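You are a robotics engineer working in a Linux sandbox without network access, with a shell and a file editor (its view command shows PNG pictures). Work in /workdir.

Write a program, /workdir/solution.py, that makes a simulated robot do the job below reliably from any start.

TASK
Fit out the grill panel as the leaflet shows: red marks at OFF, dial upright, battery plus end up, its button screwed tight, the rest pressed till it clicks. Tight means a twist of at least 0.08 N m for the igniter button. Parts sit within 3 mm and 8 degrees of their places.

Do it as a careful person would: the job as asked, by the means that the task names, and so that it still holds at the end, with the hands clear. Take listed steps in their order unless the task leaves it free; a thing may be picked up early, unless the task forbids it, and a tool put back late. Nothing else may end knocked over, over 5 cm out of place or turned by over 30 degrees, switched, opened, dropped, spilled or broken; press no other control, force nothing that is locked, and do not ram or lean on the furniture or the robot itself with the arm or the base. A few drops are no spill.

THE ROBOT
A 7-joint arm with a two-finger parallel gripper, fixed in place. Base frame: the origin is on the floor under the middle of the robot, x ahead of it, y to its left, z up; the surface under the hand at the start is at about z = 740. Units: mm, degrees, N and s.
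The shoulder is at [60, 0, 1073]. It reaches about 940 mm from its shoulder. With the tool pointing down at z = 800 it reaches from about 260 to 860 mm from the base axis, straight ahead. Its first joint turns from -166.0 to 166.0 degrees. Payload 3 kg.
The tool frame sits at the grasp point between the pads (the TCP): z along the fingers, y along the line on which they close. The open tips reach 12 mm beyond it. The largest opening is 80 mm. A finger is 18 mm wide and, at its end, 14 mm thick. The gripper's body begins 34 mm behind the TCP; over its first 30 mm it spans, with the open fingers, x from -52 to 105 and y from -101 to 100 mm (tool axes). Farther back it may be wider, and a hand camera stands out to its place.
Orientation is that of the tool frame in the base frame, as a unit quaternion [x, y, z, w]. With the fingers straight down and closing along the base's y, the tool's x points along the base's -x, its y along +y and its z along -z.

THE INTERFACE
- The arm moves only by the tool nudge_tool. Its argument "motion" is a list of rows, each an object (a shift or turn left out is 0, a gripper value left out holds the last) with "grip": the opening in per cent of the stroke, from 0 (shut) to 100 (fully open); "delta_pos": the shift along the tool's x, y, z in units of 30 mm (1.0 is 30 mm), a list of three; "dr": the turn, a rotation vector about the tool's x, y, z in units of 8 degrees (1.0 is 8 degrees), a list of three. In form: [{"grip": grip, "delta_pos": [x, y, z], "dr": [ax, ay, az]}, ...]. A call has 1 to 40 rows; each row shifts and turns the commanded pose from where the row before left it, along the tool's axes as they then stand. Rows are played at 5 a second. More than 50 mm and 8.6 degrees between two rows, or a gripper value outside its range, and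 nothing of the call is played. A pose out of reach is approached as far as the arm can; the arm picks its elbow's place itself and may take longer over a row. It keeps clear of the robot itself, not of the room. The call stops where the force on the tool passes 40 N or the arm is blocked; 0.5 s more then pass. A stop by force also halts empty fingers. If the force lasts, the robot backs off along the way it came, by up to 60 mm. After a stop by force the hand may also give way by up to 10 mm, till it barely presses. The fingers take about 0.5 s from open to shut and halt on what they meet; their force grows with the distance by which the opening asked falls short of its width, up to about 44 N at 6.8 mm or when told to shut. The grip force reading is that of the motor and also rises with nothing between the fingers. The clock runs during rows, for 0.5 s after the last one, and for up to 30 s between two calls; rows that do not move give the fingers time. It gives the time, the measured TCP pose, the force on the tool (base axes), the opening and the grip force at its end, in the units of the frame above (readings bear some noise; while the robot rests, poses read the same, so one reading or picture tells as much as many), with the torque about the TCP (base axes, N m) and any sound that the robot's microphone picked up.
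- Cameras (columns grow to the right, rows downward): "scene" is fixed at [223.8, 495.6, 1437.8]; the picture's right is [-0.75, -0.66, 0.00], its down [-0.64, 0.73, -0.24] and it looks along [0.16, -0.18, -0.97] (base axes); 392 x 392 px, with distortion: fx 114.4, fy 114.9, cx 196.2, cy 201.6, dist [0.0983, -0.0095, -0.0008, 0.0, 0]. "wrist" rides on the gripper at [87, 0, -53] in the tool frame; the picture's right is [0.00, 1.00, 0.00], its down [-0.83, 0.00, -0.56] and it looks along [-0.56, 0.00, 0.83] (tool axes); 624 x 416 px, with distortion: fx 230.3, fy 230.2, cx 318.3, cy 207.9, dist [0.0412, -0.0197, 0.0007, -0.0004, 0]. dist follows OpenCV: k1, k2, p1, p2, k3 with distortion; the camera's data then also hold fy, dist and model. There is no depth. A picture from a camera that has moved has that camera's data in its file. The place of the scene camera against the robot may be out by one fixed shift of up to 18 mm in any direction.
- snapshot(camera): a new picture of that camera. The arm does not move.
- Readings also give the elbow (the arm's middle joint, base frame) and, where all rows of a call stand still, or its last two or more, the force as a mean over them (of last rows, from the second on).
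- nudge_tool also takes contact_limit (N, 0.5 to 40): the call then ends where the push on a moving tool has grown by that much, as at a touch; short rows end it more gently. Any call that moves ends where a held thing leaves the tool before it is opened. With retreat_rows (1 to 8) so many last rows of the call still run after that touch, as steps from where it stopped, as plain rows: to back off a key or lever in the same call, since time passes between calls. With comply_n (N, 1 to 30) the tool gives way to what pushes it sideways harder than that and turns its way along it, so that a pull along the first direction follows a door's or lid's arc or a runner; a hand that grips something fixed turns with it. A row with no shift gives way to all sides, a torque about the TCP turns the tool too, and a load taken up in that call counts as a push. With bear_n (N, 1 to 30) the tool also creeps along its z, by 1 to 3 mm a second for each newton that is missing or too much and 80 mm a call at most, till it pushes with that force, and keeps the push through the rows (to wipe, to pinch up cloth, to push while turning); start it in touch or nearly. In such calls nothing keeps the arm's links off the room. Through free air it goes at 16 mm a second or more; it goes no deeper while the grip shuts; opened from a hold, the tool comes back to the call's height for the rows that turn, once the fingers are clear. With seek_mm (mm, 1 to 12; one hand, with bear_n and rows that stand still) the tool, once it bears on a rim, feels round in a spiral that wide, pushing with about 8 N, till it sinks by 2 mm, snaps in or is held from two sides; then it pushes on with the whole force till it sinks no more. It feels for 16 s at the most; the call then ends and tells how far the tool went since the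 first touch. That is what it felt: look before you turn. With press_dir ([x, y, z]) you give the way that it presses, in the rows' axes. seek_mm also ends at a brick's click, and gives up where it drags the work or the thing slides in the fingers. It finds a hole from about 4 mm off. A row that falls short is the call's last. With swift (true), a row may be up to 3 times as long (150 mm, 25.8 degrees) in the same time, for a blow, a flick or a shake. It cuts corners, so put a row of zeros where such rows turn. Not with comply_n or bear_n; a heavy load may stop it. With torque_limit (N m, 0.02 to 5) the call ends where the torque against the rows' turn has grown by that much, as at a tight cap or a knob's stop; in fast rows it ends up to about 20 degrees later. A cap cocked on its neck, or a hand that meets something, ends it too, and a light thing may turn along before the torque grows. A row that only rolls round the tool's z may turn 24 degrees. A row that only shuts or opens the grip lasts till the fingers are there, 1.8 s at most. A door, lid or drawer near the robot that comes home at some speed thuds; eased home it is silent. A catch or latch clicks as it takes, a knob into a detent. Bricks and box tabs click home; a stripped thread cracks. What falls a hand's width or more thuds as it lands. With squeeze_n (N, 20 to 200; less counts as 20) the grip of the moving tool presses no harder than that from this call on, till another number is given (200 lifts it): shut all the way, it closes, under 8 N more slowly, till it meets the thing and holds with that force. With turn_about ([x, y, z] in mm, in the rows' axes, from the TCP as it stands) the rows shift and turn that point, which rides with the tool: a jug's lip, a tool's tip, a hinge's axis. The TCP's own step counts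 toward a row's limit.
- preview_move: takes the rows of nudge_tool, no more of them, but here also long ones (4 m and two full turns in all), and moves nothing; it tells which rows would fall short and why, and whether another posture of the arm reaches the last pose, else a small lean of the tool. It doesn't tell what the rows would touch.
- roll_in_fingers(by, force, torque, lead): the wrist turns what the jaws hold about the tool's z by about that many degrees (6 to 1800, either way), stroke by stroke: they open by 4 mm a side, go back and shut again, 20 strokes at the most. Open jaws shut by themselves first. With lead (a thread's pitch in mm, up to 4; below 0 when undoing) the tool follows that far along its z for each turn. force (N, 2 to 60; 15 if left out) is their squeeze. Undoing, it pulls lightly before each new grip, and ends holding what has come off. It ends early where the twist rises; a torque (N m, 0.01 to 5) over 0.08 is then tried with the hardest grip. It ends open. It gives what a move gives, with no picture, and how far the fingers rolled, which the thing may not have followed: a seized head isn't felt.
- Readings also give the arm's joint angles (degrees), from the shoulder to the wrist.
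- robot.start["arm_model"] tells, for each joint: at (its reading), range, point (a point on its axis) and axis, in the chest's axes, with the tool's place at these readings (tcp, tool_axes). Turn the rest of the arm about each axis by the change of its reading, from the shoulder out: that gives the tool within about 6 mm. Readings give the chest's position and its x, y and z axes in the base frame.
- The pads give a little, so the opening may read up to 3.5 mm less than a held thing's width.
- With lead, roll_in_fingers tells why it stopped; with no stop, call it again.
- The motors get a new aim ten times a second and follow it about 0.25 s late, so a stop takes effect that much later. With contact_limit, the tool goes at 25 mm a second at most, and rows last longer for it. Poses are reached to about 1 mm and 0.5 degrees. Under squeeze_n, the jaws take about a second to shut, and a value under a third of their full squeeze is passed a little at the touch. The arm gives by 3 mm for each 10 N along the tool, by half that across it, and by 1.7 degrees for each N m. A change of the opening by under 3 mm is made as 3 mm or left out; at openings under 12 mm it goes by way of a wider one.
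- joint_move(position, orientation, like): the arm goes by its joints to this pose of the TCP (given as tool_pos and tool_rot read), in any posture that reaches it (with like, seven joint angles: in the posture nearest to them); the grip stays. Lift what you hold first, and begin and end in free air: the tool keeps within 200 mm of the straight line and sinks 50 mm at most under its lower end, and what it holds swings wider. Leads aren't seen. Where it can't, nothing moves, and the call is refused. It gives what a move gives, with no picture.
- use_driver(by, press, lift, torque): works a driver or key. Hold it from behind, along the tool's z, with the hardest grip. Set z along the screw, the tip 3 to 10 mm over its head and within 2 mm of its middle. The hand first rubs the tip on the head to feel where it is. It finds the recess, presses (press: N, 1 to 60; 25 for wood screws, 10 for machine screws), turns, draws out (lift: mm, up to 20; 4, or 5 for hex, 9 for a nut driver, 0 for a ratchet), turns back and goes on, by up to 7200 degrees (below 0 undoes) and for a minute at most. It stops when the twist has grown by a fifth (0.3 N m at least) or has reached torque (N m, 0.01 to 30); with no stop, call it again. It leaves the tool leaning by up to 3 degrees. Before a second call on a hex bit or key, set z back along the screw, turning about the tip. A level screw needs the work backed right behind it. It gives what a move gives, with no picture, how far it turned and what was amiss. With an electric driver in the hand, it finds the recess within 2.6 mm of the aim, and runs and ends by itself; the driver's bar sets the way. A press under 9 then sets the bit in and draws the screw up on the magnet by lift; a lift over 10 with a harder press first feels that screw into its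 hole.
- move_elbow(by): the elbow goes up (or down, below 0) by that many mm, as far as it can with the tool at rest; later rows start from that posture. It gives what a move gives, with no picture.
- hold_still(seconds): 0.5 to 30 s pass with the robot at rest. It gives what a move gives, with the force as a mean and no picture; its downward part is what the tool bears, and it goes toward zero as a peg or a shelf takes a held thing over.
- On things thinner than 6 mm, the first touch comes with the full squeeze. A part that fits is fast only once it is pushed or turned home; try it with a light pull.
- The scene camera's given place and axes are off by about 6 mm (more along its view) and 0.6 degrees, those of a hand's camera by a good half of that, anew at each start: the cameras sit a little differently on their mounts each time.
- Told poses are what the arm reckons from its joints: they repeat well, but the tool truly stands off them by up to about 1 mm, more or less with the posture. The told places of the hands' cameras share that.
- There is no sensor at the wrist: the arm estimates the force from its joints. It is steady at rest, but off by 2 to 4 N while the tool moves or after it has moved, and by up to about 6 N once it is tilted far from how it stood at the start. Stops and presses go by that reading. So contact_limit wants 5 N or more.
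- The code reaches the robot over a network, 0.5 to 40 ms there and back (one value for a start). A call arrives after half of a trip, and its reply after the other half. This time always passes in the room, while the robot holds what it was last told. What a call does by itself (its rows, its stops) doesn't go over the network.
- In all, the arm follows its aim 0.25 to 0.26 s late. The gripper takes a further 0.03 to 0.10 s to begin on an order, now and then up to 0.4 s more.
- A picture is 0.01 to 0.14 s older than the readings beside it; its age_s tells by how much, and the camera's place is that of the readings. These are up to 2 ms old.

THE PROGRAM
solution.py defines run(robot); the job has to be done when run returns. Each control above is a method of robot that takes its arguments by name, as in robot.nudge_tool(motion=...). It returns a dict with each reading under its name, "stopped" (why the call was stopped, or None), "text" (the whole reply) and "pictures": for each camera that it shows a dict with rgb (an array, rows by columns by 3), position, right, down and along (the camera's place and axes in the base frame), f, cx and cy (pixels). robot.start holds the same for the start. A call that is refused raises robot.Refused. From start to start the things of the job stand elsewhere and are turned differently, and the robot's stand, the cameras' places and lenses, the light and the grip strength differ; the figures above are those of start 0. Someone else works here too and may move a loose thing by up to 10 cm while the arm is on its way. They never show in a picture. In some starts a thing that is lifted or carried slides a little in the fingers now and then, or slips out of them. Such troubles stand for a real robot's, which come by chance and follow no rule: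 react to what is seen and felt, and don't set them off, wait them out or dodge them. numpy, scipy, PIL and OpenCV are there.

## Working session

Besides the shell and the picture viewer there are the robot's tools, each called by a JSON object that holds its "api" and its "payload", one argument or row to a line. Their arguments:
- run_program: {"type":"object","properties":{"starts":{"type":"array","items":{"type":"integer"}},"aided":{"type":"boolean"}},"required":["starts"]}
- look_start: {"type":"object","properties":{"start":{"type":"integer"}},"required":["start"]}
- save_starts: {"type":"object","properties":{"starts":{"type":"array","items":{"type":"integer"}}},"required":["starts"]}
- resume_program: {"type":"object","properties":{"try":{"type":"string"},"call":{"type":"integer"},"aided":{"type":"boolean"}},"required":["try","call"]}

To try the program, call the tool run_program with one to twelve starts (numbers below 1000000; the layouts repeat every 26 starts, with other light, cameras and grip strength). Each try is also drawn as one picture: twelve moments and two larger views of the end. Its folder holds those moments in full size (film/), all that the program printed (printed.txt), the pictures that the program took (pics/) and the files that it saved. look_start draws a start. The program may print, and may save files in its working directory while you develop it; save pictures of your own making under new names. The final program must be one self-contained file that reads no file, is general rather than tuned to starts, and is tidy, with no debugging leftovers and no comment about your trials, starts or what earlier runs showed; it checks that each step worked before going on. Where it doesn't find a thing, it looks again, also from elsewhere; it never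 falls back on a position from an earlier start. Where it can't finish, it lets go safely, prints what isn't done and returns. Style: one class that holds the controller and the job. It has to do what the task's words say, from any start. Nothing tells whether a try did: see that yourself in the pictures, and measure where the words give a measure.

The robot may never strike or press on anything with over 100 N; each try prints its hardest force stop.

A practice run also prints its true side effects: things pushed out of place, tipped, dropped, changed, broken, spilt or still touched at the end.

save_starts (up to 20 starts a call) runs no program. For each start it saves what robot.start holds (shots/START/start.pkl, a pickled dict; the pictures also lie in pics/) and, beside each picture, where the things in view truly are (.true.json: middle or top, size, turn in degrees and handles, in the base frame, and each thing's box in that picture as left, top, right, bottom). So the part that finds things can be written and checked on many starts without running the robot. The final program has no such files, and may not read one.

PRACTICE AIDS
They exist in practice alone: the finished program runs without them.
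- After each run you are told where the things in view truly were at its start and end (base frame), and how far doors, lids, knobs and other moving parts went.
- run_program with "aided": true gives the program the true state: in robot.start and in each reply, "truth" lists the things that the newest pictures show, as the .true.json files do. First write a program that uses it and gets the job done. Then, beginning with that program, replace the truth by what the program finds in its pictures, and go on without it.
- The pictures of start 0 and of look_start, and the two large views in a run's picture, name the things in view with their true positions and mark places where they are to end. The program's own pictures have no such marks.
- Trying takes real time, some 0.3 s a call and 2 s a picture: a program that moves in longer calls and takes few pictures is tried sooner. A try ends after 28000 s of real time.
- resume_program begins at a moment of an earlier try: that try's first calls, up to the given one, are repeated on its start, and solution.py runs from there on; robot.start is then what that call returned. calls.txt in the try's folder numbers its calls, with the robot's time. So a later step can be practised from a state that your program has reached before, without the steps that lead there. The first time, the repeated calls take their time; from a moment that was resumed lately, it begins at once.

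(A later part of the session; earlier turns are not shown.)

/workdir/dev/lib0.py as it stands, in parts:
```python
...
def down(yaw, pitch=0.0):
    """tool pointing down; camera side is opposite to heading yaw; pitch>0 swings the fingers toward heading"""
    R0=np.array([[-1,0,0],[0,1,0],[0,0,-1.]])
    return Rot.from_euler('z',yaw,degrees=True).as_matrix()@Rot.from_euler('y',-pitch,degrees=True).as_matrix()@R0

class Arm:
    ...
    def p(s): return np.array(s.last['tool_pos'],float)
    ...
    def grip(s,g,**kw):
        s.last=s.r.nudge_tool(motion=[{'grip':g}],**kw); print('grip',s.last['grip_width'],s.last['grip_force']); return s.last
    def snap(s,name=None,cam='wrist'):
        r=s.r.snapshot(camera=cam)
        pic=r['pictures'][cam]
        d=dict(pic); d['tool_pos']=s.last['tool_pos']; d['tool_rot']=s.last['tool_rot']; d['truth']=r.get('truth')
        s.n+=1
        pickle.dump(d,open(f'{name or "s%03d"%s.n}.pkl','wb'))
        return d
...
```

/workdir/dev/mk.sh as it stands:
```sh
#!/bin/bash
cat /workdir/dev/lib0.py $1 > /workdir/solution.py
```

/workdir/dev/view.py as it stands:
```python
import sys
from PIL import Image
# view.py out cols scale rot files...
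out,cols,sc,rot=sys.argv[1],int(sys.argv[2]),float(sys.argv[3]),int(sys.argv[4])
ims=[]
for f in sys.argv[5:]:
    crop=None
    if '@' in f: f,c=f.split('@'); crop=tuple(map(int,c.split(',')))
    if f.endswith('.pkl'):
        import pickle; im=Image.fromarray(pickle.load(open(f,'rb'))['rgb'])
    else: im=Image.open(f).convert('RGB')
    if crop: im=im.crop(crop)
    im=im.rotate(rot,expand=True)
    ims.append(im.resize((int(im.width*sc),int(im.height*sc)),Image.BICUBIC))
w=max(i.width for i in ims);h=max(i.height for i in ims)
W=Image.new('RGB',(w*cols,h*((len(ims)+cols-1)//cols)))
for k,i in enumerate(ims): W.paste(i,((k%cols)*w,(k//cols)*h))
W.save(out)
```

```bash
cd /workdir; R=runs/006_start23; grep TOUCH $R/printed.txt | cut -c1-130; grep -v -e TOUCH -e "^every" $R/printed.txt | cut -c1-170 | head -40; python3 dev/view.py /tmp/a.png 2 3 0 $R/shut.pkl@200,230,440,416 runs/005_start23/bez2.pkl@120,230,360,416
```

```text
TOUCH 0 0 12.700000000000045 [-1.7, 0.7, 1.2] [-0.14, -0.25, 0.17] stopped in row 22: the force on the tool changed by as much as 
TOUCH 0 -20 14.899999999999977 [-2.5, 0.3, -0.5] [-0.08, -0.33, 0.14] stopped in row 21: the force on the tool changed by as much 
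TOUCH 0 -30 15.5 [-4.3, 0.7, 1.6] [-0.09, -0.45, -0.01] stopped in row 21: the force on the tool changed by as much as was asked; 
TOUCH 0 -40 15.399999999999977 [-5.0, -0.6, 2.2] [-0.09, -0.4, -0.05] stopped in row 21: the force on the tool changed by as much 
TOUCH 0 -50 15.299999999999955 [-5.6, 0.9, 2.8] [-0.17, -0.34, -0.16] stopped in row 22: the force on the tool changed by as much 
TOUCH 0 -60 22.899999999999977 [-5.0, 0.2, 3.3] [-0.31, -0.08, -0.16] stopped in row 19: the force on the tool changed by as much 
TOUCH 0 -70 33.89999999999998 [-7.2, 1.1, 3.5] [-0.3, -0.16, -0.42] stopped in row 18: the force on the tool changed by as much as
TOUCH 0 -80 43.799999999999955 [-7.5, 1.7, 3.2] [-0.18, 0.07, -0.51] stopped in row 16: the force on the tool changed by as much a
TOUCH 0 15 14.700000000000045 [-2.3, -0.1, 1.8] [-0.05, -0.17, 0.28] stopped in row 22: the force on the tool changed by as much a
TOUCH 0 20 15.299999999999955 [-3.8, -0.2, 2.4] [-0.15, -0.33, 0.15] stopped in row 21: the force on the tool changed by as much a
TOUCH 0 25 16.799999999999955 [-2.8, 2.4, 3.1] [-0.23, -0.21, 0.18] stopped in row 21: the force on the tool passed its limit at 4
TOUCH 0 30 15.600000000000023 [-2.7, 1.3, 0.8] [-0.03, -0.18, 0.22] stopped in row 21: the force on the tool changed by as much as
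TOUCH 0 40 24.399999999999977 [-5.5, -0.6, 4.1] [-0.45, 0.18, 0.06] stopped in row 20: the force on the tool changed by as much as
TOUCH 0 50 41.39999999999998 [-3.9, 0.3, 2.8] [-0.11, -0.06, 0.22] stopped in row 16: the force on the tool changed by as much as 
go [ 450  100 1000] err [-1.   0.4 -0.5] 0.11 None [-1.4, 0.1, -0.2] [21.2, -19.9, -6.8, 151.1, -3.1, 48.6, 16.9] 2.1
go [420 500 950] err [-0.4 -1.2  1.1] 0.2 None [-1.9, -1.0, 1.1] [44.5, 19.4, 10.4, 111.3, -4.4, 49.8, 7.0] 5.2
go [420 520 800] err [0.4 0.2 0.4] 0.26 None [-3.0, 0.4, -0.4] [41.6, 38.3, 14.0, 107.6, -15.1, 35.7, -25.0] 6.8
grip 0.0 22.1
go [420 520 880] err [-0.6  0.4  0.6] 0.38 None [-1.9, 1.3, -2.1] [47.0, 28.6, 8.9, 108.5, -6.3, 43.6, 9.7] 10.4
go [420 520 880] err [-0.7  0.4  0.5] 0.41 None [-2.9, 3.6, -0.2] [114.3, 62.7, -72.9, 104.1, 66.2, 68.6, 118.7] 14.9
go [450. 520. 850.] err [ 0.5 -0.8  0.5] 0.15 None [-4.5, 1.0, 0.6] [108.0, 65.5, -69.1, 99.5, 67.2, 67.1, 117.6] 15.7
go [450. 520. 745.] err [ 1.3 -1.4  7.7] 0.15 stopped in row 22: the force on the tool changed by as much as was asked; the commanded pose now lies on the row's line, as 
go [450. 520. 850.] err [-1.1  0.4 -0.1] 0.24 None [-2.8, 1.3, 0.9] [108.3, 65.7, -69.2, 99.6, 67.5, 67.0, 117.7] 21.9
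go [450. 520. 850.] err [ 0.5  0.7 -0.6] 0.24 None [-4.3, 0.1, 0.7] [110.0, 58.6, -65.1, 110.4, 87.9, 52.9, 100.8] 23.0
go [450. 520. 745.] err [-0.3 -0.1  9.9] 0.19 stopped in row 21: the force on the tool changed by as much as was asked; the commanded pose now lies on the row's line, as 
go [450. 520. 850.] err [ 0.5 -0.6  0. ] 0.22 None [-4.0, -1.1, -0.9] [109.9, 58.0, -64.7, 110.8, 87.7, 52.0, 100.5] 28.9
go [450. 520. 850.] err [ 0.1  0.7 -0.3] 0.42 None [-3.0, -0.9, -1.7] [108.5, 54.1, -61.5, 113.9, 100.4, 48.0, 88.7] 29.8
go [450. 520. 745.] err [ 0.   0.4 10.5] 0.29 stopped in row 21: the force on the tool changed by as much as was asked; the commanded pose now lies on the row's line, as 
go [450. 520. 850.] err [0.  0.3 0. ] 0.56 None [-2.5, 0.3, -1.6] [108.9, 54.4, -61.8, 114.0, 100.4, 47.9, 88.2] 35.6
go [450. 520. 850.] err [ 0.1  0.2 -0.3] 0.27 None [-3.7, 1.6, -0.6] [107.2, 51.5, -59.2, 116.7, 114.9, 47.3, 75.1] 36.6
go [450. 520. 745.] err [-0.7  0.2 10.4] 0.44 stopped in row 21: the force on the tool changed by as much as was asked; the commanded pose now lies on the row's line, as 
go [450. 520. 850.] err [ 0.  -1.1  0. ] 0.11 None [-5.1, 1.2, 1.4] [107.3, 51.5, -59.4, 116.9, 114.8, 47.6, 75.1] 42.4
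go [450. 520. 850.] err [0.2 1.1 0. ] 0.15 None [-4.5, 1.4, 1.7] [105.2, 50.0, -57.3, 119.0, 128.3, 51.2, 62.9] 43.4
go [450. 520. 745.] err [-0.1 -1.3 10.3] 0.13 stopped in row 22: the force on the tool changed by as much as was asked; the commanded pose now lies on the row's line, as 
go [450. 520. 850.] err [-0.1  0.7  0. ] 0.13 None [-3.4, 0.9, 1.4] [105.1, 49.7, -57.2, 119.1, 128.0, 51.0, 62.8] 49.4
go [450. 520. 850.] err [ 0.6  0.  -0.3] 0.43 None [-5.2, 1.6, 0.8] [102.8, 49.3, -55.6, 121.8, 139.3, 58.8, 52.9] 50.4
go [450. 520. 745.] err [ 0.4 -0.4 17.9] 0.25 stopped in row 19: the force on the tool changed by as much as was asked; the commanded pose now lies on the row's line, as 
go [450. 520. 850.] err [-0.2  0.2 -0.3] 0.14 None [-3.2, 2.0, 2.6] [102.5, 48.6, -54.9, 121.8, 139.8, 58.1, 52.0] 55.8
go [450. 520. 850.] err [-0.7  0.   0.7] 0.21 None [-6.2, 0.3, 1.7] [99.3, 48.3, -52.2, 124.2, 149.0, 67.2, 44.0] 56.8
go [450. 520. 745.] err [-0.6 -0.3 28.9] 0.22 stopped in row 18: the force on the tool changed by as much as was asked; the commanded pose now lies on the row's line, as 
go [450. 520. 850.] err [-0.3 -0.2 -0.2] 0.44 None [-4.5, -0.2, 1.5] [99.2, 48.4, -52.2, 124.1, 148.6, 66.9, 44.7] 61.8
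go [450. 520. 850.] err [0.4 0.  0. ] 0.3 None [-7.9, 0.9, 2.4] [93.9, 48.8, -47.5, 125.4, 156.0, 78.1, 37.8] 62.9
go [450. 520. 745.] err [ 1.1 -0.4 38.8] 0.16 stopped in row 16: the force on the tool changed by as much as was asked; the commanded pose now lies on the row's line, as 
go [450. 520. 850.] err [-1.2 -0.3 -0.2] 0.12 None [-7.5, 1.7, 2.1] [83.5, 41.9, -37.5, 124.8, 150.9, 73.7, 30.8] 67.5
go [420 520 880] err [1.2 0.1 0.5] 0.41 None [-2.7, 1.1, -0.1] [114.1, 63.6, -73.4, 103.4, 66.4, 69.6, 118.7] 70.9
go [420 520 880] err [-1.1  0.1  0.6] 0.13 None [-3.8, 0.3, -0.4] [106.3, 47.3, -58.3, 105.7, 48.6, 56.2, -23.7] 76.0
go [480. 570. 850.] err [ 0.7 -0.7  0.3] 0.31 None [-3.5, -0.1, -2.5] [98.1, 55.4, -51.9, 97.2, 61.7, 41.9, -30.8] 76.9
go [480. 570. 745.] err [0.5 1.4 9.7] 0.48 stopped in row 22: the force on the tool changed by as much as was asked; the commanded pose now lies on the row's line, as far
go [480. 570. 850.] err [-0.3 -0.6  0.2] 0.31 None [-3.6, 0.0, -2.0] [97.9, 54.9, -51.4, 97.4, 60.7, 41.3, -30.4] 83.0
go [480. 570. 850.] err [ 0.6  0.5 -0.2] 0.35 None [-3.7, 1.1, -2.4] [98.3, 53.8, -49.4, 100.1, 65.5, 33.9, -34.4] 83.8
go [480. 570. 745.] err [ 1.1  0.2 10.3] 0.33 stopped in row 21: the force on the tool changed by as much as was asked; the commanded pose now lies on the row's line, as 
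go [480. 570. 850.] err [-1.5 -0.7 -0.1] 0.23 None [-2.1, 0.4, -0.1] [97.8, 52.8, -48.4, 100.6, 64.8, 33.3, -34.7] 89.7
go [480. 570. 850.] err [ 1.4 -0.1 -0.7] 0.34 None [-3.4, -0.6, -1.1] [97.1, 51.9, -45.8, 102.0, 70.2, 26.5, -39.6] 90.4
go [480. 570. 745.] err [-1.6  1.6 11.8] 0.32 stopped in row 21: the force on the tool passed its limit at 40 N (the readings are from after the stop); the commanded pose
```

View /tmp/a.png

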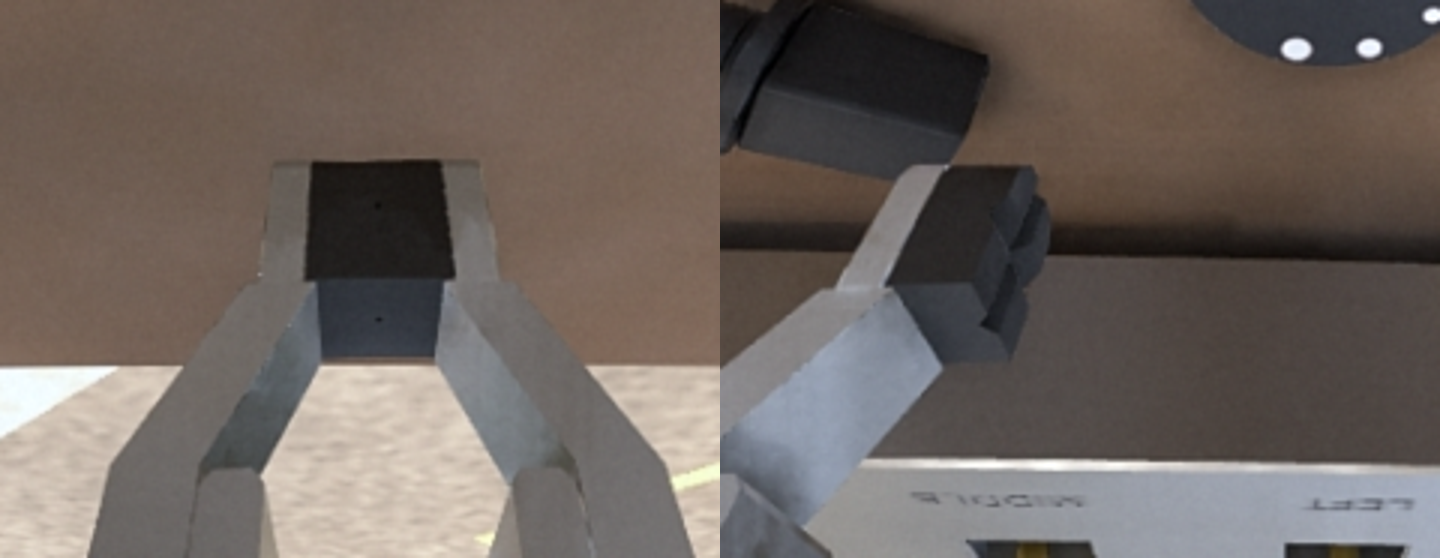

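```bash
cd /workdir; cat > dev/vis0.py <<'EOF'
import numpy as np, cv2, pickle
from scipy.spatial.transform import Rotation as Rot
def load(f): return pickle.load(open(f,'rb'))
def camR(p):
    M=np.array([p['right'],p['down'],p['along']],float).T
    return Rot.from_matrix(M).as_matrix()
def project(p,X,R=None,c=None):
    R=camR(p) if R is None else R; c=np.array(p['position']) if c is None else c
    Y=(np.asarray(X,float)-c)@R
    x=Y[...,0]/Y[...,2];y=Y[...,1]/Y[...,2];k1,k2,p1,p2,k3=p['dist']
    r2=x*x+y*y;g=1+r2*(k1+r2*(k2+r2*k3))
    return np.stack([p['f']*(x*g+2*p1*x*y+p2*(r2+2*x*x))+p['cx'],p['fy']*(y*g+p1*(r2+2*y*y)+2*p2*x*y)+p['cy']],-1)
def rect(p,o,u,v,ur,vr,res):
    U,V=np.meshgrid(np.arange(ur[0],ur[1],res),np.arange(vr[1],vr[0],-res))
    X=np.array(o)+U[...,None]*np.array(u)+V[...,None]*np.array(v)
    px=project(p,X).astype(np.float32)
    return cv2.remap(p['rgb'],px[...,0],px[...,1],cv2.INTER_CUBIC)
def ray(p,px):
    K=np.array([[p['f'],0,p['cx']],[0,p['fy'],p['cy']],[0,0,1]])
    q=cv2.undistortPoints(np.array(px,float).reshape(-1,1,2),K,np.array(p['dist'],float)).reshape(-1,2)
    d=np.c_[q,np.ones(len(q))]@camR(p).T
    return d/np.linalg.norm(d,axis=1)[:,None]
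EOF
cat > /tmp/t.py <<'EOF'
import sys; sys.path.insert(0,'/workdir/dev')
from vis0 import *
ps=[load(f'/workdir/runs/004_start23/s00{i}.pkl') for i in (1,7,8,9)]+[load('/workdir/runs/005_start23/stem1.pkl')]
for z in range(780,810,2):
    a=[cv2.cvtColor(rect(p,[580,-70,z],[0,-1,0],[1,0,0],(-200,0),(-50,50),1),cv2.COLOR_RGB2GRAY).astype(np.float32) for p in (ps[3],ps[0])]
    a=[cv2.GaussianBlur(x,(0,0),1)-cv2.GaussianBlur(x,(0,0),4) for x in a]
    print(z,np.corrcoef(a[0].ravel(),a[1].ravel())[0,1])
ims=[rect(p,[580,-70,794],[0,-1,0],[1,0,0],(-250,250),(-80,80),0.28) for p in ps[1:4]]
for im in ims:
    for u in range(-250,250,50): cv2.line(im,(int((u+250)/.28),0),(int((u+250)/.28),15),(0,255,0),1)
cv2.imwrite('/tmp/a.png',np.vstack(ims)[...,::-1])
EOF
python3 /tmp/t.py
```

```text
780 0.1995242916885854
782 0.31977574322967134
784 0.40829745242358917
786 0.39544211040943167
788 0.3829540143710575
790 0.3972784789881086
792 0.2732945002696195
794 0.0752164133181333
796 -0.06117816684059022
798 -0.12690343701668158
800 -0.15279156347398587
802 -0.15830341571479203
804 -0.15356025412638546
806 -0.13987701968502256
808 -0.11801211341974252
```

View /tmp/a.png

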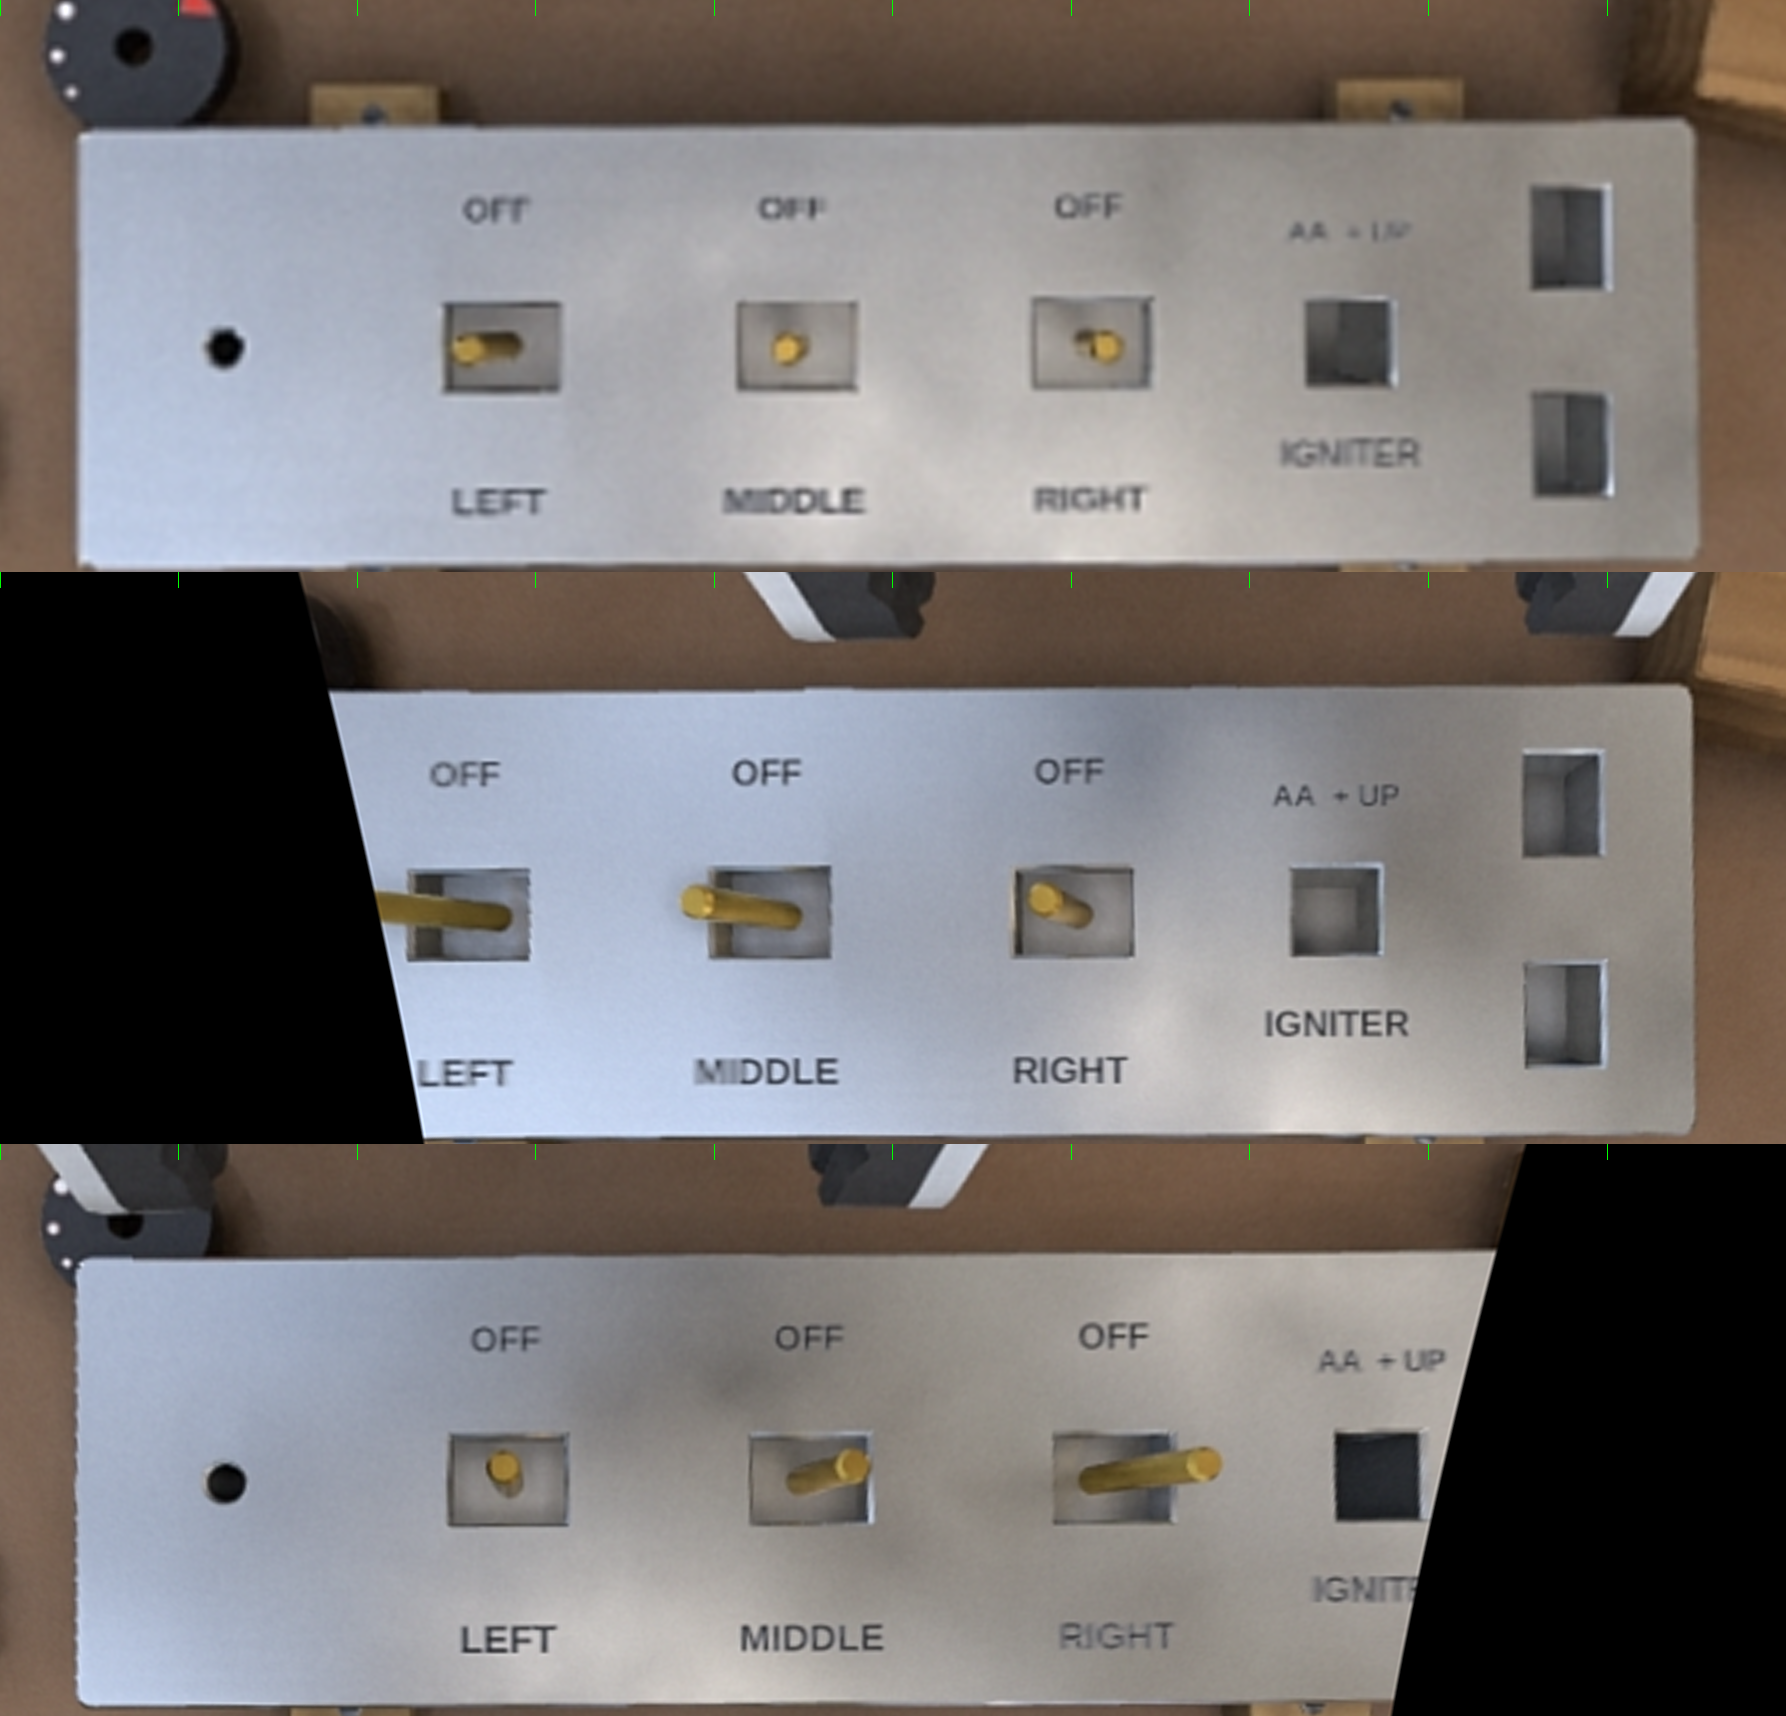

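```bash
cd /workdir; python3 -c "
import json,pickle,numpy as np
for s in range(26):
    st=pickle.load(open(f'shots/{s}/start.pkl','rb'))
    t=json.load(open(f'shots/{s}/pics/000_scene.true.json'))['things']
    c=np.array([x['centre'] for x in t]); az=np.degrees(np.arctan2(c[:,1],c[:,0]-60)); r=np.hypot(c[:,1],c[:,0]-60)
    p=st['pictures']['scene']['position']; w=st['pictures']['wrist']
    print(s,p.round(),'camaz',round(np.degrees(np.arctan2(p[1],p[0]-60))),'parts az',az.min().round(),az.max().round(),'r',r.min().round(),r.max().round(),'start az',round(np.degrees(np.arctan2(st['tool_pos'][1],st['tool_pos'][0]-60))),w['f'],w['cx'],[x['tilt'] for x in t if 'therm' in x['name']])
"
cat > dev/e4.py <<'EOF'
def run(robot):
    a=Arm(robot)
    az0=np.degrees(np.arctan2(a.p[1],a.p[0]-60))
    print(a.last['joint angles'])
    def jm(az,r,z,pitch,yaw=0):
        p=[60+r*np.cos(np.radians(az)),r*np.sin(np.radians(az)),z]; R=down(az+yaw,pitch)
        t=a.last['time']
        try:
            a.last=robot.joint_move(position=p,orientation=Rot.from_matrix(R).as_quat().tolist(),like=[az,0,0,120,0,70,-yaw])
        except robot.Refused as e: print('refused',e); return
        print('jm',az,np.round(a.p-p,1),a.last['joint angles'],round(a.last['time']-t,1),a.last['stopped'])
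    a.grip(0)
    for az in (-60,-20,20,60):
        jm(az,400,980,-14)
        a.snap()
    print(a.last['text'])
EOF
dev/mk.sh dev/e4.py
```

```text
0 [ 224.  496. 1438.] camaz 72 parts az 12.0 87.0 r 490.0 841.0 start az 14 230.3 318.3 [0]
1 [  60.  486. 1285.] camaz 90 parts az -53.0 42.0 r 346.0 750.0 start az -34 230.3 318.3 [0]
2 [  60.  640. 1442.] camaz 90 parts az 6.0 84.0 r 547.0 818.0 start az 25 230.3 318.3 [0]
3 [ 224.  493. 1438.] camaz 72 parts az 2.0 86.0 r 466.0 791.0 start az 8 230.3 318.3 [0]
4 [ 398.  640. 1439.] camaz 62 parts az 15.0 84.0 r 452.0 836.0 start az 26 230.3 318.3 [180]
5 [ 223.  500. 1277.] camaz 72 parts az 9.0 92.0 r 530.0 869.0 start az 29 230.3 318.3 [54]
6 [ 393.  636. 1443.] camaz 62 parts az -49.0 49.0 r 325.0 726.0 start az -51 230.3 318.3 [0]
7 [ 230. -490. 1442.] camaz -71 parts az -54.0 47.0 r 359.0 765.0 start az 28 230.3 318.3 [0]
8 [ 401.  643. 1438.] camaz 62 parts az -3.0 78.0 r 441.0 860.0 start az 48 230.3 318.3 [0]
9 [  59.  645. 1440.] camaz 90 parts az 13.0 87.0 r 398.0 776.0 start az 38 230.3 318.3 [54]
10 [ 229.  647. 1439.] camaz 75 parts az 20.0 92.0 r 457.0 846.0 start az 51 230.3 318.3 [0]
11 [ 234. -485. 1448.] camaz -70 parts az -35.0 46.0 r 356.0 755.0 start az 25 230.3 318.3 [0]
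12 [ 222.  495. 1438.] camaz 72 parts az 10.0 92.0 r 439.0 822.0 start az 15 230.3 318.3 [0]
13 [ 400. -643. 1438.] camaz -62 parts az -88.0 -4.0 r 444.0 833.0 start az -71 230.3 318.3 [0]
14 [ 402.  644. 1438.] camaz 62 parts az 6.0 82.0 r 456.0 859.0 start az 52 230.3 318.3 [0]
15 [ 230.  485. 1286.] camaz 71 parts az -54.0 23.0 r 329.0 832.0 start az -33 230.3 318.3 [90]
16 [  66.  640. 1286.] camaz 89 parts az -41.0 44.0 r 269.0 713.0 start az -39 230.3 318.3 [0]
17 [  63.  489. 1444.] camaz 90 parts az -47.0 53.0 r 393.0 723.0 start az -37 230.3 318.3 [0]
18 [ 410.  636. 1285.] camaz 61 parts az -40.0 55.0 r 402.0 719.0 start az 49 230.3 318.3 [90]
19 [  62.  501. 1440.] camaz 90 parts az 15.0 92.0 r 402.0 844.0 start az 39 230.3 318.3 [0]
20 [  67. -644. 1285.] camaz -89 parts az -72.0 -1.0 r 447.0 822.0 start az -44 230.3 318.3 [0]
21 [ 229. -480. 1292.] camaz -71 parts az 9.0 83.0 r 466.0 860.0 start az 36 230.3 318.3 [54]
22 [ 394.  498. 1438.] camaz 56 parts az 3.0 90.0 r 437.0 754.0 start az 83 230.3 318.3 [0]
23 [ 231.  634. 1288.] camaz 75 parts az -49.0 37.0 r 301.0 774.0 start az -20 230.3 318.3 [0]
24 [ 401. -482. 1446.] camaz -55 parts az 16.0 90.0 r 455.0 834.0 start az 91 230.3 318.3 [0]
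25 [  59.  642. 1280.] camaz 90 parts az 8.0 82.0 r 455.0 850.0 start az 88 230.3 318.3 [0]
```

{"api": "run_program", "payload": {
  "starts": [1,5,13,22],
  "aided": true
}}

```text
start 1: the program ran to its end; ended at 10 s after 9 calls; force stops 0; side effects: none; picture: runs/007_start1/film.png
truly, at the start (base frame, mm): knob bezel middle [359.0, 175.0, 747.0], turned 52.0 degrees; knob bezel middle [428.0, 86.0, 747.0], turned 147.0 degrees; knob bezel middle [580.0, 267.0, 747.0], turned -67.0 degrees; igniter battery middle [672.0, -433.0, 785.0], turned -85.0 degrees; burner knob middle [669.0, 230.0, 754.0], turned -14.0 degrees; burner knob middle [551.0, 183.0, 754.0], turned -17.0 degrees; burner knob middle [477.0, 382.0, 754.0], turned 17.0 degrees; grill thermometer middle [402.0, -452.0, 763.0], turned 14.0 degrees; igniter housing middle [453.0, -296.0, 754.0], turned -175.0 degrees; igniter button middle [567.0, -429.0, 754.0], turned -31.0 degrees; blue rocker middle [539.0, -344.0, 751.0], turned 5.0 degrees; red rocker middle [472.0, -94.0, 751.0], turned -82.0 degrees; parts block middle [668.0, -394.0, 759.0], turned -85.0 degrees
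truly, at the end (base frame, mm): knob bezel middle [359.0, 175.0, 747.0], turned 52.0 degrees; knob bezel middle [428.0, 86.0, 747.0], turned 147.0 degrees; knob bezel middle [580.0, 267.0, 747.0], turned -67.0 degrees; burner knob middle [669.0, 230.0, 754.0], turned -14.0 degrees; burner knob middle [551.0, 183.0, 754.0], turned -17.0 degrees; burner knob middle [477.0, 382.0, 754.0], turned 17.0 degrees
[18.5, -23.6, -49.5, 137.8, -20.6, 59.8, -17.8]
grip 0.0 34.0
jm -60 [-0.1  0.1  0.1] [-62.6, -10.3, 2.6, 142.4, 0.4, 62.0, -0.3] 3.1 None
jm -20 [0.5 0.2 0.2] [-22.1, -10.2, 2.2, 142.3, 0.3, 62.1, -0.2] 1.9 None
jm 20 [-0.2  0.1  0.3] [19.6, -10.2, 0.4, 142.3, 0.1, 62.2, -0.1] 2.1 None
jm 60 [-0.3  0.6  0.2] [58.1, -10.3, 2.0, 142.5, 0.2, 61.8, 0.0] 1.9 None
time: 10.1
tool_pos: [259.7, 347.0, 980.2]
tool_rot: [-0.495, 0.86, -0.062, -0.104]
force: [0.3, 1.3, 0.7]
ft_torque: [-0.01, 0.22, 0.02]
grip_width: 0.0
grip_force: 34.2
joint angles: [58.1, -10.3, 2.0, 142.5, 0.2, 61.8, 0.0]
elbow: [70.0, 21.9, 1398.8]
chest position: [0.1, 0.1, 1072.9]
chest axes: [[1.0, 0.0001, 0.0], [-0.0001, 1.0, 0.0], [0.0, 0.0, 1.0]]

start 5: the program ran to its end; ended at 10 s after 9 calls; force stops 0; side effects: none; picture: runs/007_start5/film.png
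truly, at the start (base frame, mm): knob bezel middle [150.0, 613.0, 747.0], turned -152.0 degrees; knob bezel middle [26.0, 790.0, 747.0], turned -104.0 degrees; knob bezel middle [309.0, 833.0, 747.0], turned 91.0 degrees; igniter battery middle [726.0, 315.0, 785.0], turned -57.0 degrees; burner knob middle [131.0, 728.0, 754.0], turned -104.0 degrees; burner knob middle [169.0, 832.0, 754.0], turned -66.0 degrees; burner knob middle [298.0, 752.0, 754.0], turned -37.0 degrees; grill thermometer middle [649.0, 420.0, 754.0], turned 19.0 degrees; igniter housing middle [555.0, 236.0, 754.0], turned -160.0 degrees; igniter button middle [550.0, 297.0, 754.0], turned -50.0 degrees; blue rocker middle [573.0, 133.0, 751.0], turned 2.0 degrees; red rocker middle [599.0, 81.0, 751.0], turned 87.0 degrees; parts block middle [704.0, 349.0, 759.0], turned -57.0 degrees
truly, at the end (base frame, mm): knob bezel middle [150.0, 613.0, 747.0], turned -152.0 degrees; knob bezel middle [26.0, 790.0, 747.0], turned -104.0 degrees; knob bezel middle [309.0, 833.0, 747.0], turned 91.0 degrees; igniter battery middle [726.0, 315.0, 785.0], turned -57.0 degrees; burner knob middle [131.0, 728.0, 754.0], turned -104.0 degrees; burner knob middle [169.0, 832.0, 754.0], turned -66.0 degrees; burner knob middle [298.0, 752.0, 754.0], turned -37.0 degrees; grill thermometer middle [649.0, 420.0, 754.0], turned 19.0 degrees; igniter housing middle [555.0, 236.0, 754.0], turned -160.0 degrees; igniter button middle [550.0, 297.0, 754.0], turned -50.0 degrees; blue rocker middle [573.0, 133.0, 751.0], turned 2.0 degrees; red rocker middle [599.0, 81.0, 751.0], turned 87.0 degrees
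[27.2, -19.1, 1.7, 141.1, 0.8, 57.8, 28.5]
grip 0.0 22.8
jm -60 [ 0.2 -0.7  0.2] [-62.6, -10.2, 2.6, 142.3, 0.5, 62.0, -0.5] 3.3 None
jm -20 [0.  0.4 0.3] [-22.6, -10.4, 2.6, 142.5, 0.5, 61.7, -0.4] 2.0 None
jm 20 [-0.3  0.3 -0.3] [19.4, -10.4, 0.6, 142.6, 0.1, 61.7, 0.2] 1.9 None
jm 60 [-0.  -0.  -0.1] [58.0, -10.2, 2.1, 142.3, 0.2, 62.1, -0.2] 1.9 None
time: 10.2
tool_pos: [260.0, 346.4, 979.9]
tool_rot: [-0.496, 0.859, -0.063, -0.106]
force: [2.6, 0.1, 2.9]
ft_torque: [0.19, 0.0, -0.13]
grip_width: 0.0
grip_force: 22.6
joint angles: [58.0, -10.2, 2.1, 142.3, 0.2, 62.1, -0.2]
elbow: [70.9, 22.9, 1399.1]
chest position: [-0.0, -0.1, 1072.9]
chest axes: [[1.0, 0.0001, 0.0], [-0.0001, 1.0, 0.0], [0.0, 0.0, 1.0]]

start 13: the program ran to its end; ended at 9 s after 9 calls; force stops 0; side effects: none; picture: runs/007_start13/film.png
truly, at the start (base frame, mm): knob bezel middle [622.0, -206.0, 747.0], turned 74.0 degrees; knob bezel middle [752.0, -222.0, 747.0], turned -38.0 degrees; knob bezel middle [453.0, -231.0, 747.0], turned -144.0 degrees; igniter battery middle [254.0, -723.0, 785.0], turned -161.0 degrees; burner knob middle [724.0, -347.0, 754.0], turned 51.0 degrees; burner knob middle [760.0, -51.0, 754.0], turned -80.0 degrees; burner knob middle [819.0, -343.0, 754.0], turned 89.0 degrees; grill thermometer middle [143.0, -546.0, 763.0], turned 80.0 degrees; igniter housing middle [247.0, -566.0, 754.0], turned -103.0 degrees; igniter button middle [86.0, -615.0, 754.0], turned -153.0 degrees; blue rocker middle [315.0, -363.0, 751.0], turned 49.0 degrees; red rocker middle [248.0, -807.0, 751.0], turned 56.0 degrees
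truly, at the end (base frame, mm): knob bezel middle [622.0, -206.0, 747.0], turned 74.0 degrees; knob bezel middle [752.0, -222.0, 747.0], turned -38.0 degrees; knob bezel middle [453.0, -231.0, 747.0], turned -144.0 degrees; igniter battery middle [254.0, -723.0, 785.0], turned -161.0 degrees; burner knob middle [724.0, -347.0, 754.0], turned 51.0 degrees; burner knob middle [760.0, -51.0, 754.0], turned -80.0 degrees; burner knob middle [819.0, -343.0, 754.0], turned 89.0 degrees; grill thermometer middle [143.0, -546.0, 763.0], turned 80.0 degrees; igniter housing middle [247.0, -566.0, 754.0], turned -103.0 degrees; igniter button middle [86.0, -615.0, 754.0], turned -153.0 degrees; blue rocker middle [315.0, -363.0, 751.0], turned 49.0 degrees; red rocker middle [248.0, -807.0, 751.0], turned 56.0 degrees
[-69.3, -32.5, -1.2, 144.1, -0.7, 68.4, -69.9]
grip 0.0 27.3
jm -60 [-0.2 -0.3  0. ] [-64.4, -10.3, 4.3, 142.5, 0.9, 61.8, -0.6] 2.4 None
jm -20 [-0.3  0.9  0. ] [-22.0, -10.3, 2.0, 142.4, 0.5, 62.1, -0.2] 1.9 None
jm 20 [-0.6  0.3  0.2] [19.3, -10.4, 0.7, 142.5, 0.1, 61.9, -0.4] 1.9 None
jm 60 [-0.5  0.5 -0.5] [58.6, -10.3, 1.4, 142.6, 0.2, 61.6, -0.2] 2.0 None
time: 9.3
tool_pos: [259.5, 346.9, 979.5]
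tool_rot: [-0.497, 0.859, -0.061, -0.105]
force: [1.8, 0.7, 2.3]
ft_torque: [0.18, 0.25, -0.17]
grip_width: 0.0
grip_force: 27.4
joint angles: [58.6, -10.3, 1.4, 142.6, 0.2, 61.6, -0.2]
elbow: [70.9, 21.9, 1399.0]
chest position: [-0.0, -0.1, 1073.0]
chest axes: [[1.0, 0.0001, 0.0], [-0.0001, 1.0, 0.0], [0.0, 0.0, 1.0]]

start 22: the program ran to its end; ended at 12 s after 9 calls; force stops 0; side effects: none; picture: runs/007_start22/film.png
truly, at the start (base frame, mm): knob bezel middle [188.0, 634.0, 747.0], turned -131.0 degrees; knob bezel middle [129.0, 472.0, 747.0], turned 38.0 degrees; knob bezel middle [362.0, 411.0, 747.0], turned -70.0 degrees; igniter battery middle [746.0, 304.0, 785.0], turned -44.0 degrees; burner knob middle [62.0, 707.0, 754.0], turned -4.0 degrees; burner knob middle [302.0, 674.0, 754.0], turned -63.0 degrees; burner knob middle [207.0, 740.0, 754.0], turned 93.0 degrees; grill thermometer middle [781.0, 189.0, 763.0], turned -158.0 degrees; igniter housing middle [478.0, 129.0, 754.0], turned -59.0 degrees; igniter button middle [657.0, 148.0, 754.0], turned 90.0 degrees; blue rocker middle [554.0, 28.0, 751.0], turned -170.0 degrees; red rocker middle [404.0, 337.0, 751.0], turned -63.0 degrees
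truly, at the end (base frame, mm): knob bezel middle [188.0, 634.0, 747.0], turned -131.0 degrees; knob bezel middle [129.0, 472.0, 747.0], turned 38.0 degrees; knob bezel middle [362.0, 411.0, 747.0], turned -70.0 degrees; igniter battery middle [746.0, 304.0, 785.0], turned -44.0 degrees; burner knob middle [62.0, 707.0, 754.0], turned -4.0 degrees; burner knob middle [302.0, 674.0, 754.0], turned -63.0 degrees; burner knob middle [207.0, 740.0, 754.0], turned 93.0 degrees; grill thermometer middle [781.0, 189.0, 763.0], turned -158.0 degrees; igniter housing middle [478.0, 129.0, 754.0], turned -59.0 degrees; igniter button middle [657.0, 148.0, 754.0], turned 90.0 degrees; blue rocker middle [554.0, 28.0, 751.0], turned -170.0 degrees; red rocker middle [404.0, 337.0, 751.0], turned -63.0 degrees
[75.9, -6.8, 6.9, 124.1, 0.9, 62.7, 82.2]
grip 0.0 25.4
jm -60 [-0.2 -0.6  0.2] [-62.3, -10.2, 2.3, 142.4, 0.3, 61.9, -0.4] 4.7 None
jm -20 [0.1 0.2 0.2] [-21.2, -10.4, 1.3, 142.5, -0.1, 61.8, 0.1] 1.9 None
jm 20 [0.2 0.2 0.4] [18.8, -10.3, 1.3, 142.4, 0.2, 61.9, -0.3] 2.0 None
jm 60 [-0.3  0.4  0.5] [57.5, -10.3, 2.5, 142.4, 0.6, 61.9, -0.6] 2.0 None
time: 11.7
tool_pos: [259.7, 346.8, 980.5]
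tool_rot: [-0.498, 0.859, -0.06, -0.106]
force: [0.6, 0.2, 0.7]
ft_torque: [0.09, -0.07, -0.02]
grip_width: 0.0
grip_force: 24.8
joint angles: [57.5, -10.3, 2.5, 142.4, 0.6, 61.9, -0.6]
elbow: [70.0, 22.9, 1399.0]
chest position: [0.1, 0.0, 1072.8]
chest axes: [[1.0, 0.0001, 0.0], [-0.0001, 1.0, 0.0], [0.0, 0.0, 1.0]]
```

```bash
cd /workdir; python3 dev/view.py /tmp/a.png 4 0.8 180 $(for s in 1 5 13 22; do for k in 4 3 2 1; do echo runs/007_start$s/s00$k.pkl; done; done)
```

```text
(no output)
```

View /tmp/a.png

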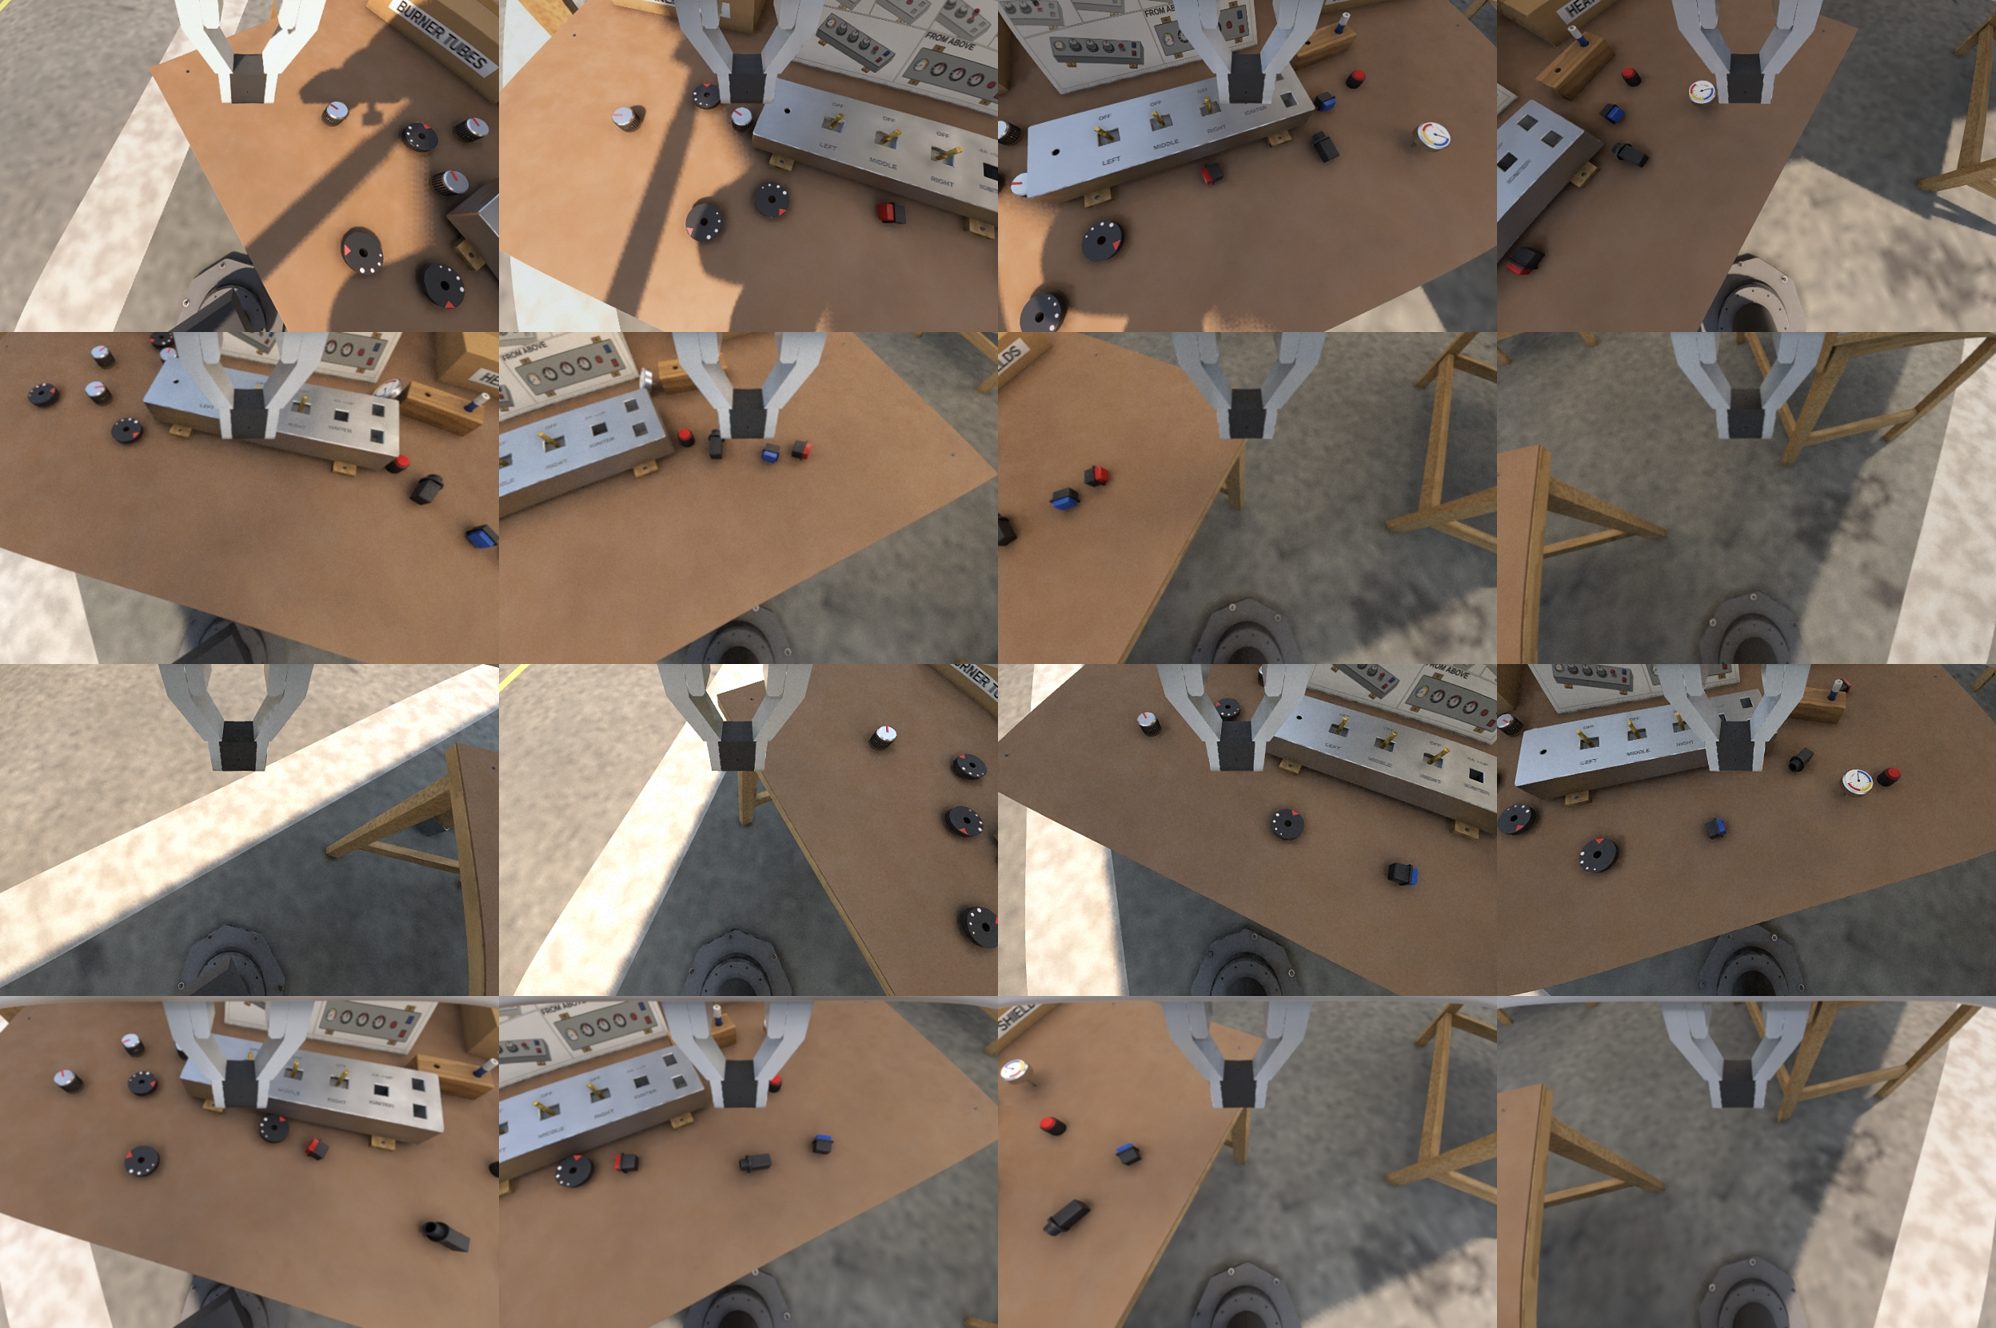

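```bash
cd /workdir; cat > dev/e5.py <<'EOF'
def run(robot):
    a=Arm(robot)
    c=robot.start['pictures']['scene']['position']
    az=np.degrees(np.arctan2(c[1],c[0]+20-60))
    def jm(p,R):
        try:
            a.last=robot.joint_move(position=list(p),orientation=Rot.from_matrix(R).as_quat().tolist())
        except robot.Refused as e: print('refused',e); return
        print('jm',np.round(a.p-p,1),a.last['joint angles'],a.last['stopped'])
    d=np.array([np.cos(np.radians(az)),np.sin(np.radians(az)),0])
    P=np.array([c[0]+20,c[1],950])+d*70
    jm(P,down(az,45))
    for roll,z in ((0,1000),(90,1020),(90,1090),(0,1100),(-90,1090),(-180,1080)):
        R=down(az,90)@Rot.from_euler('z',roll,degrees=True).as_matrix()
        P[2]=z
        jm(P,R); a.snap(cam='scene')
EOF
dev/mk.sh dev/e5.py
```

```text
(no output)
```

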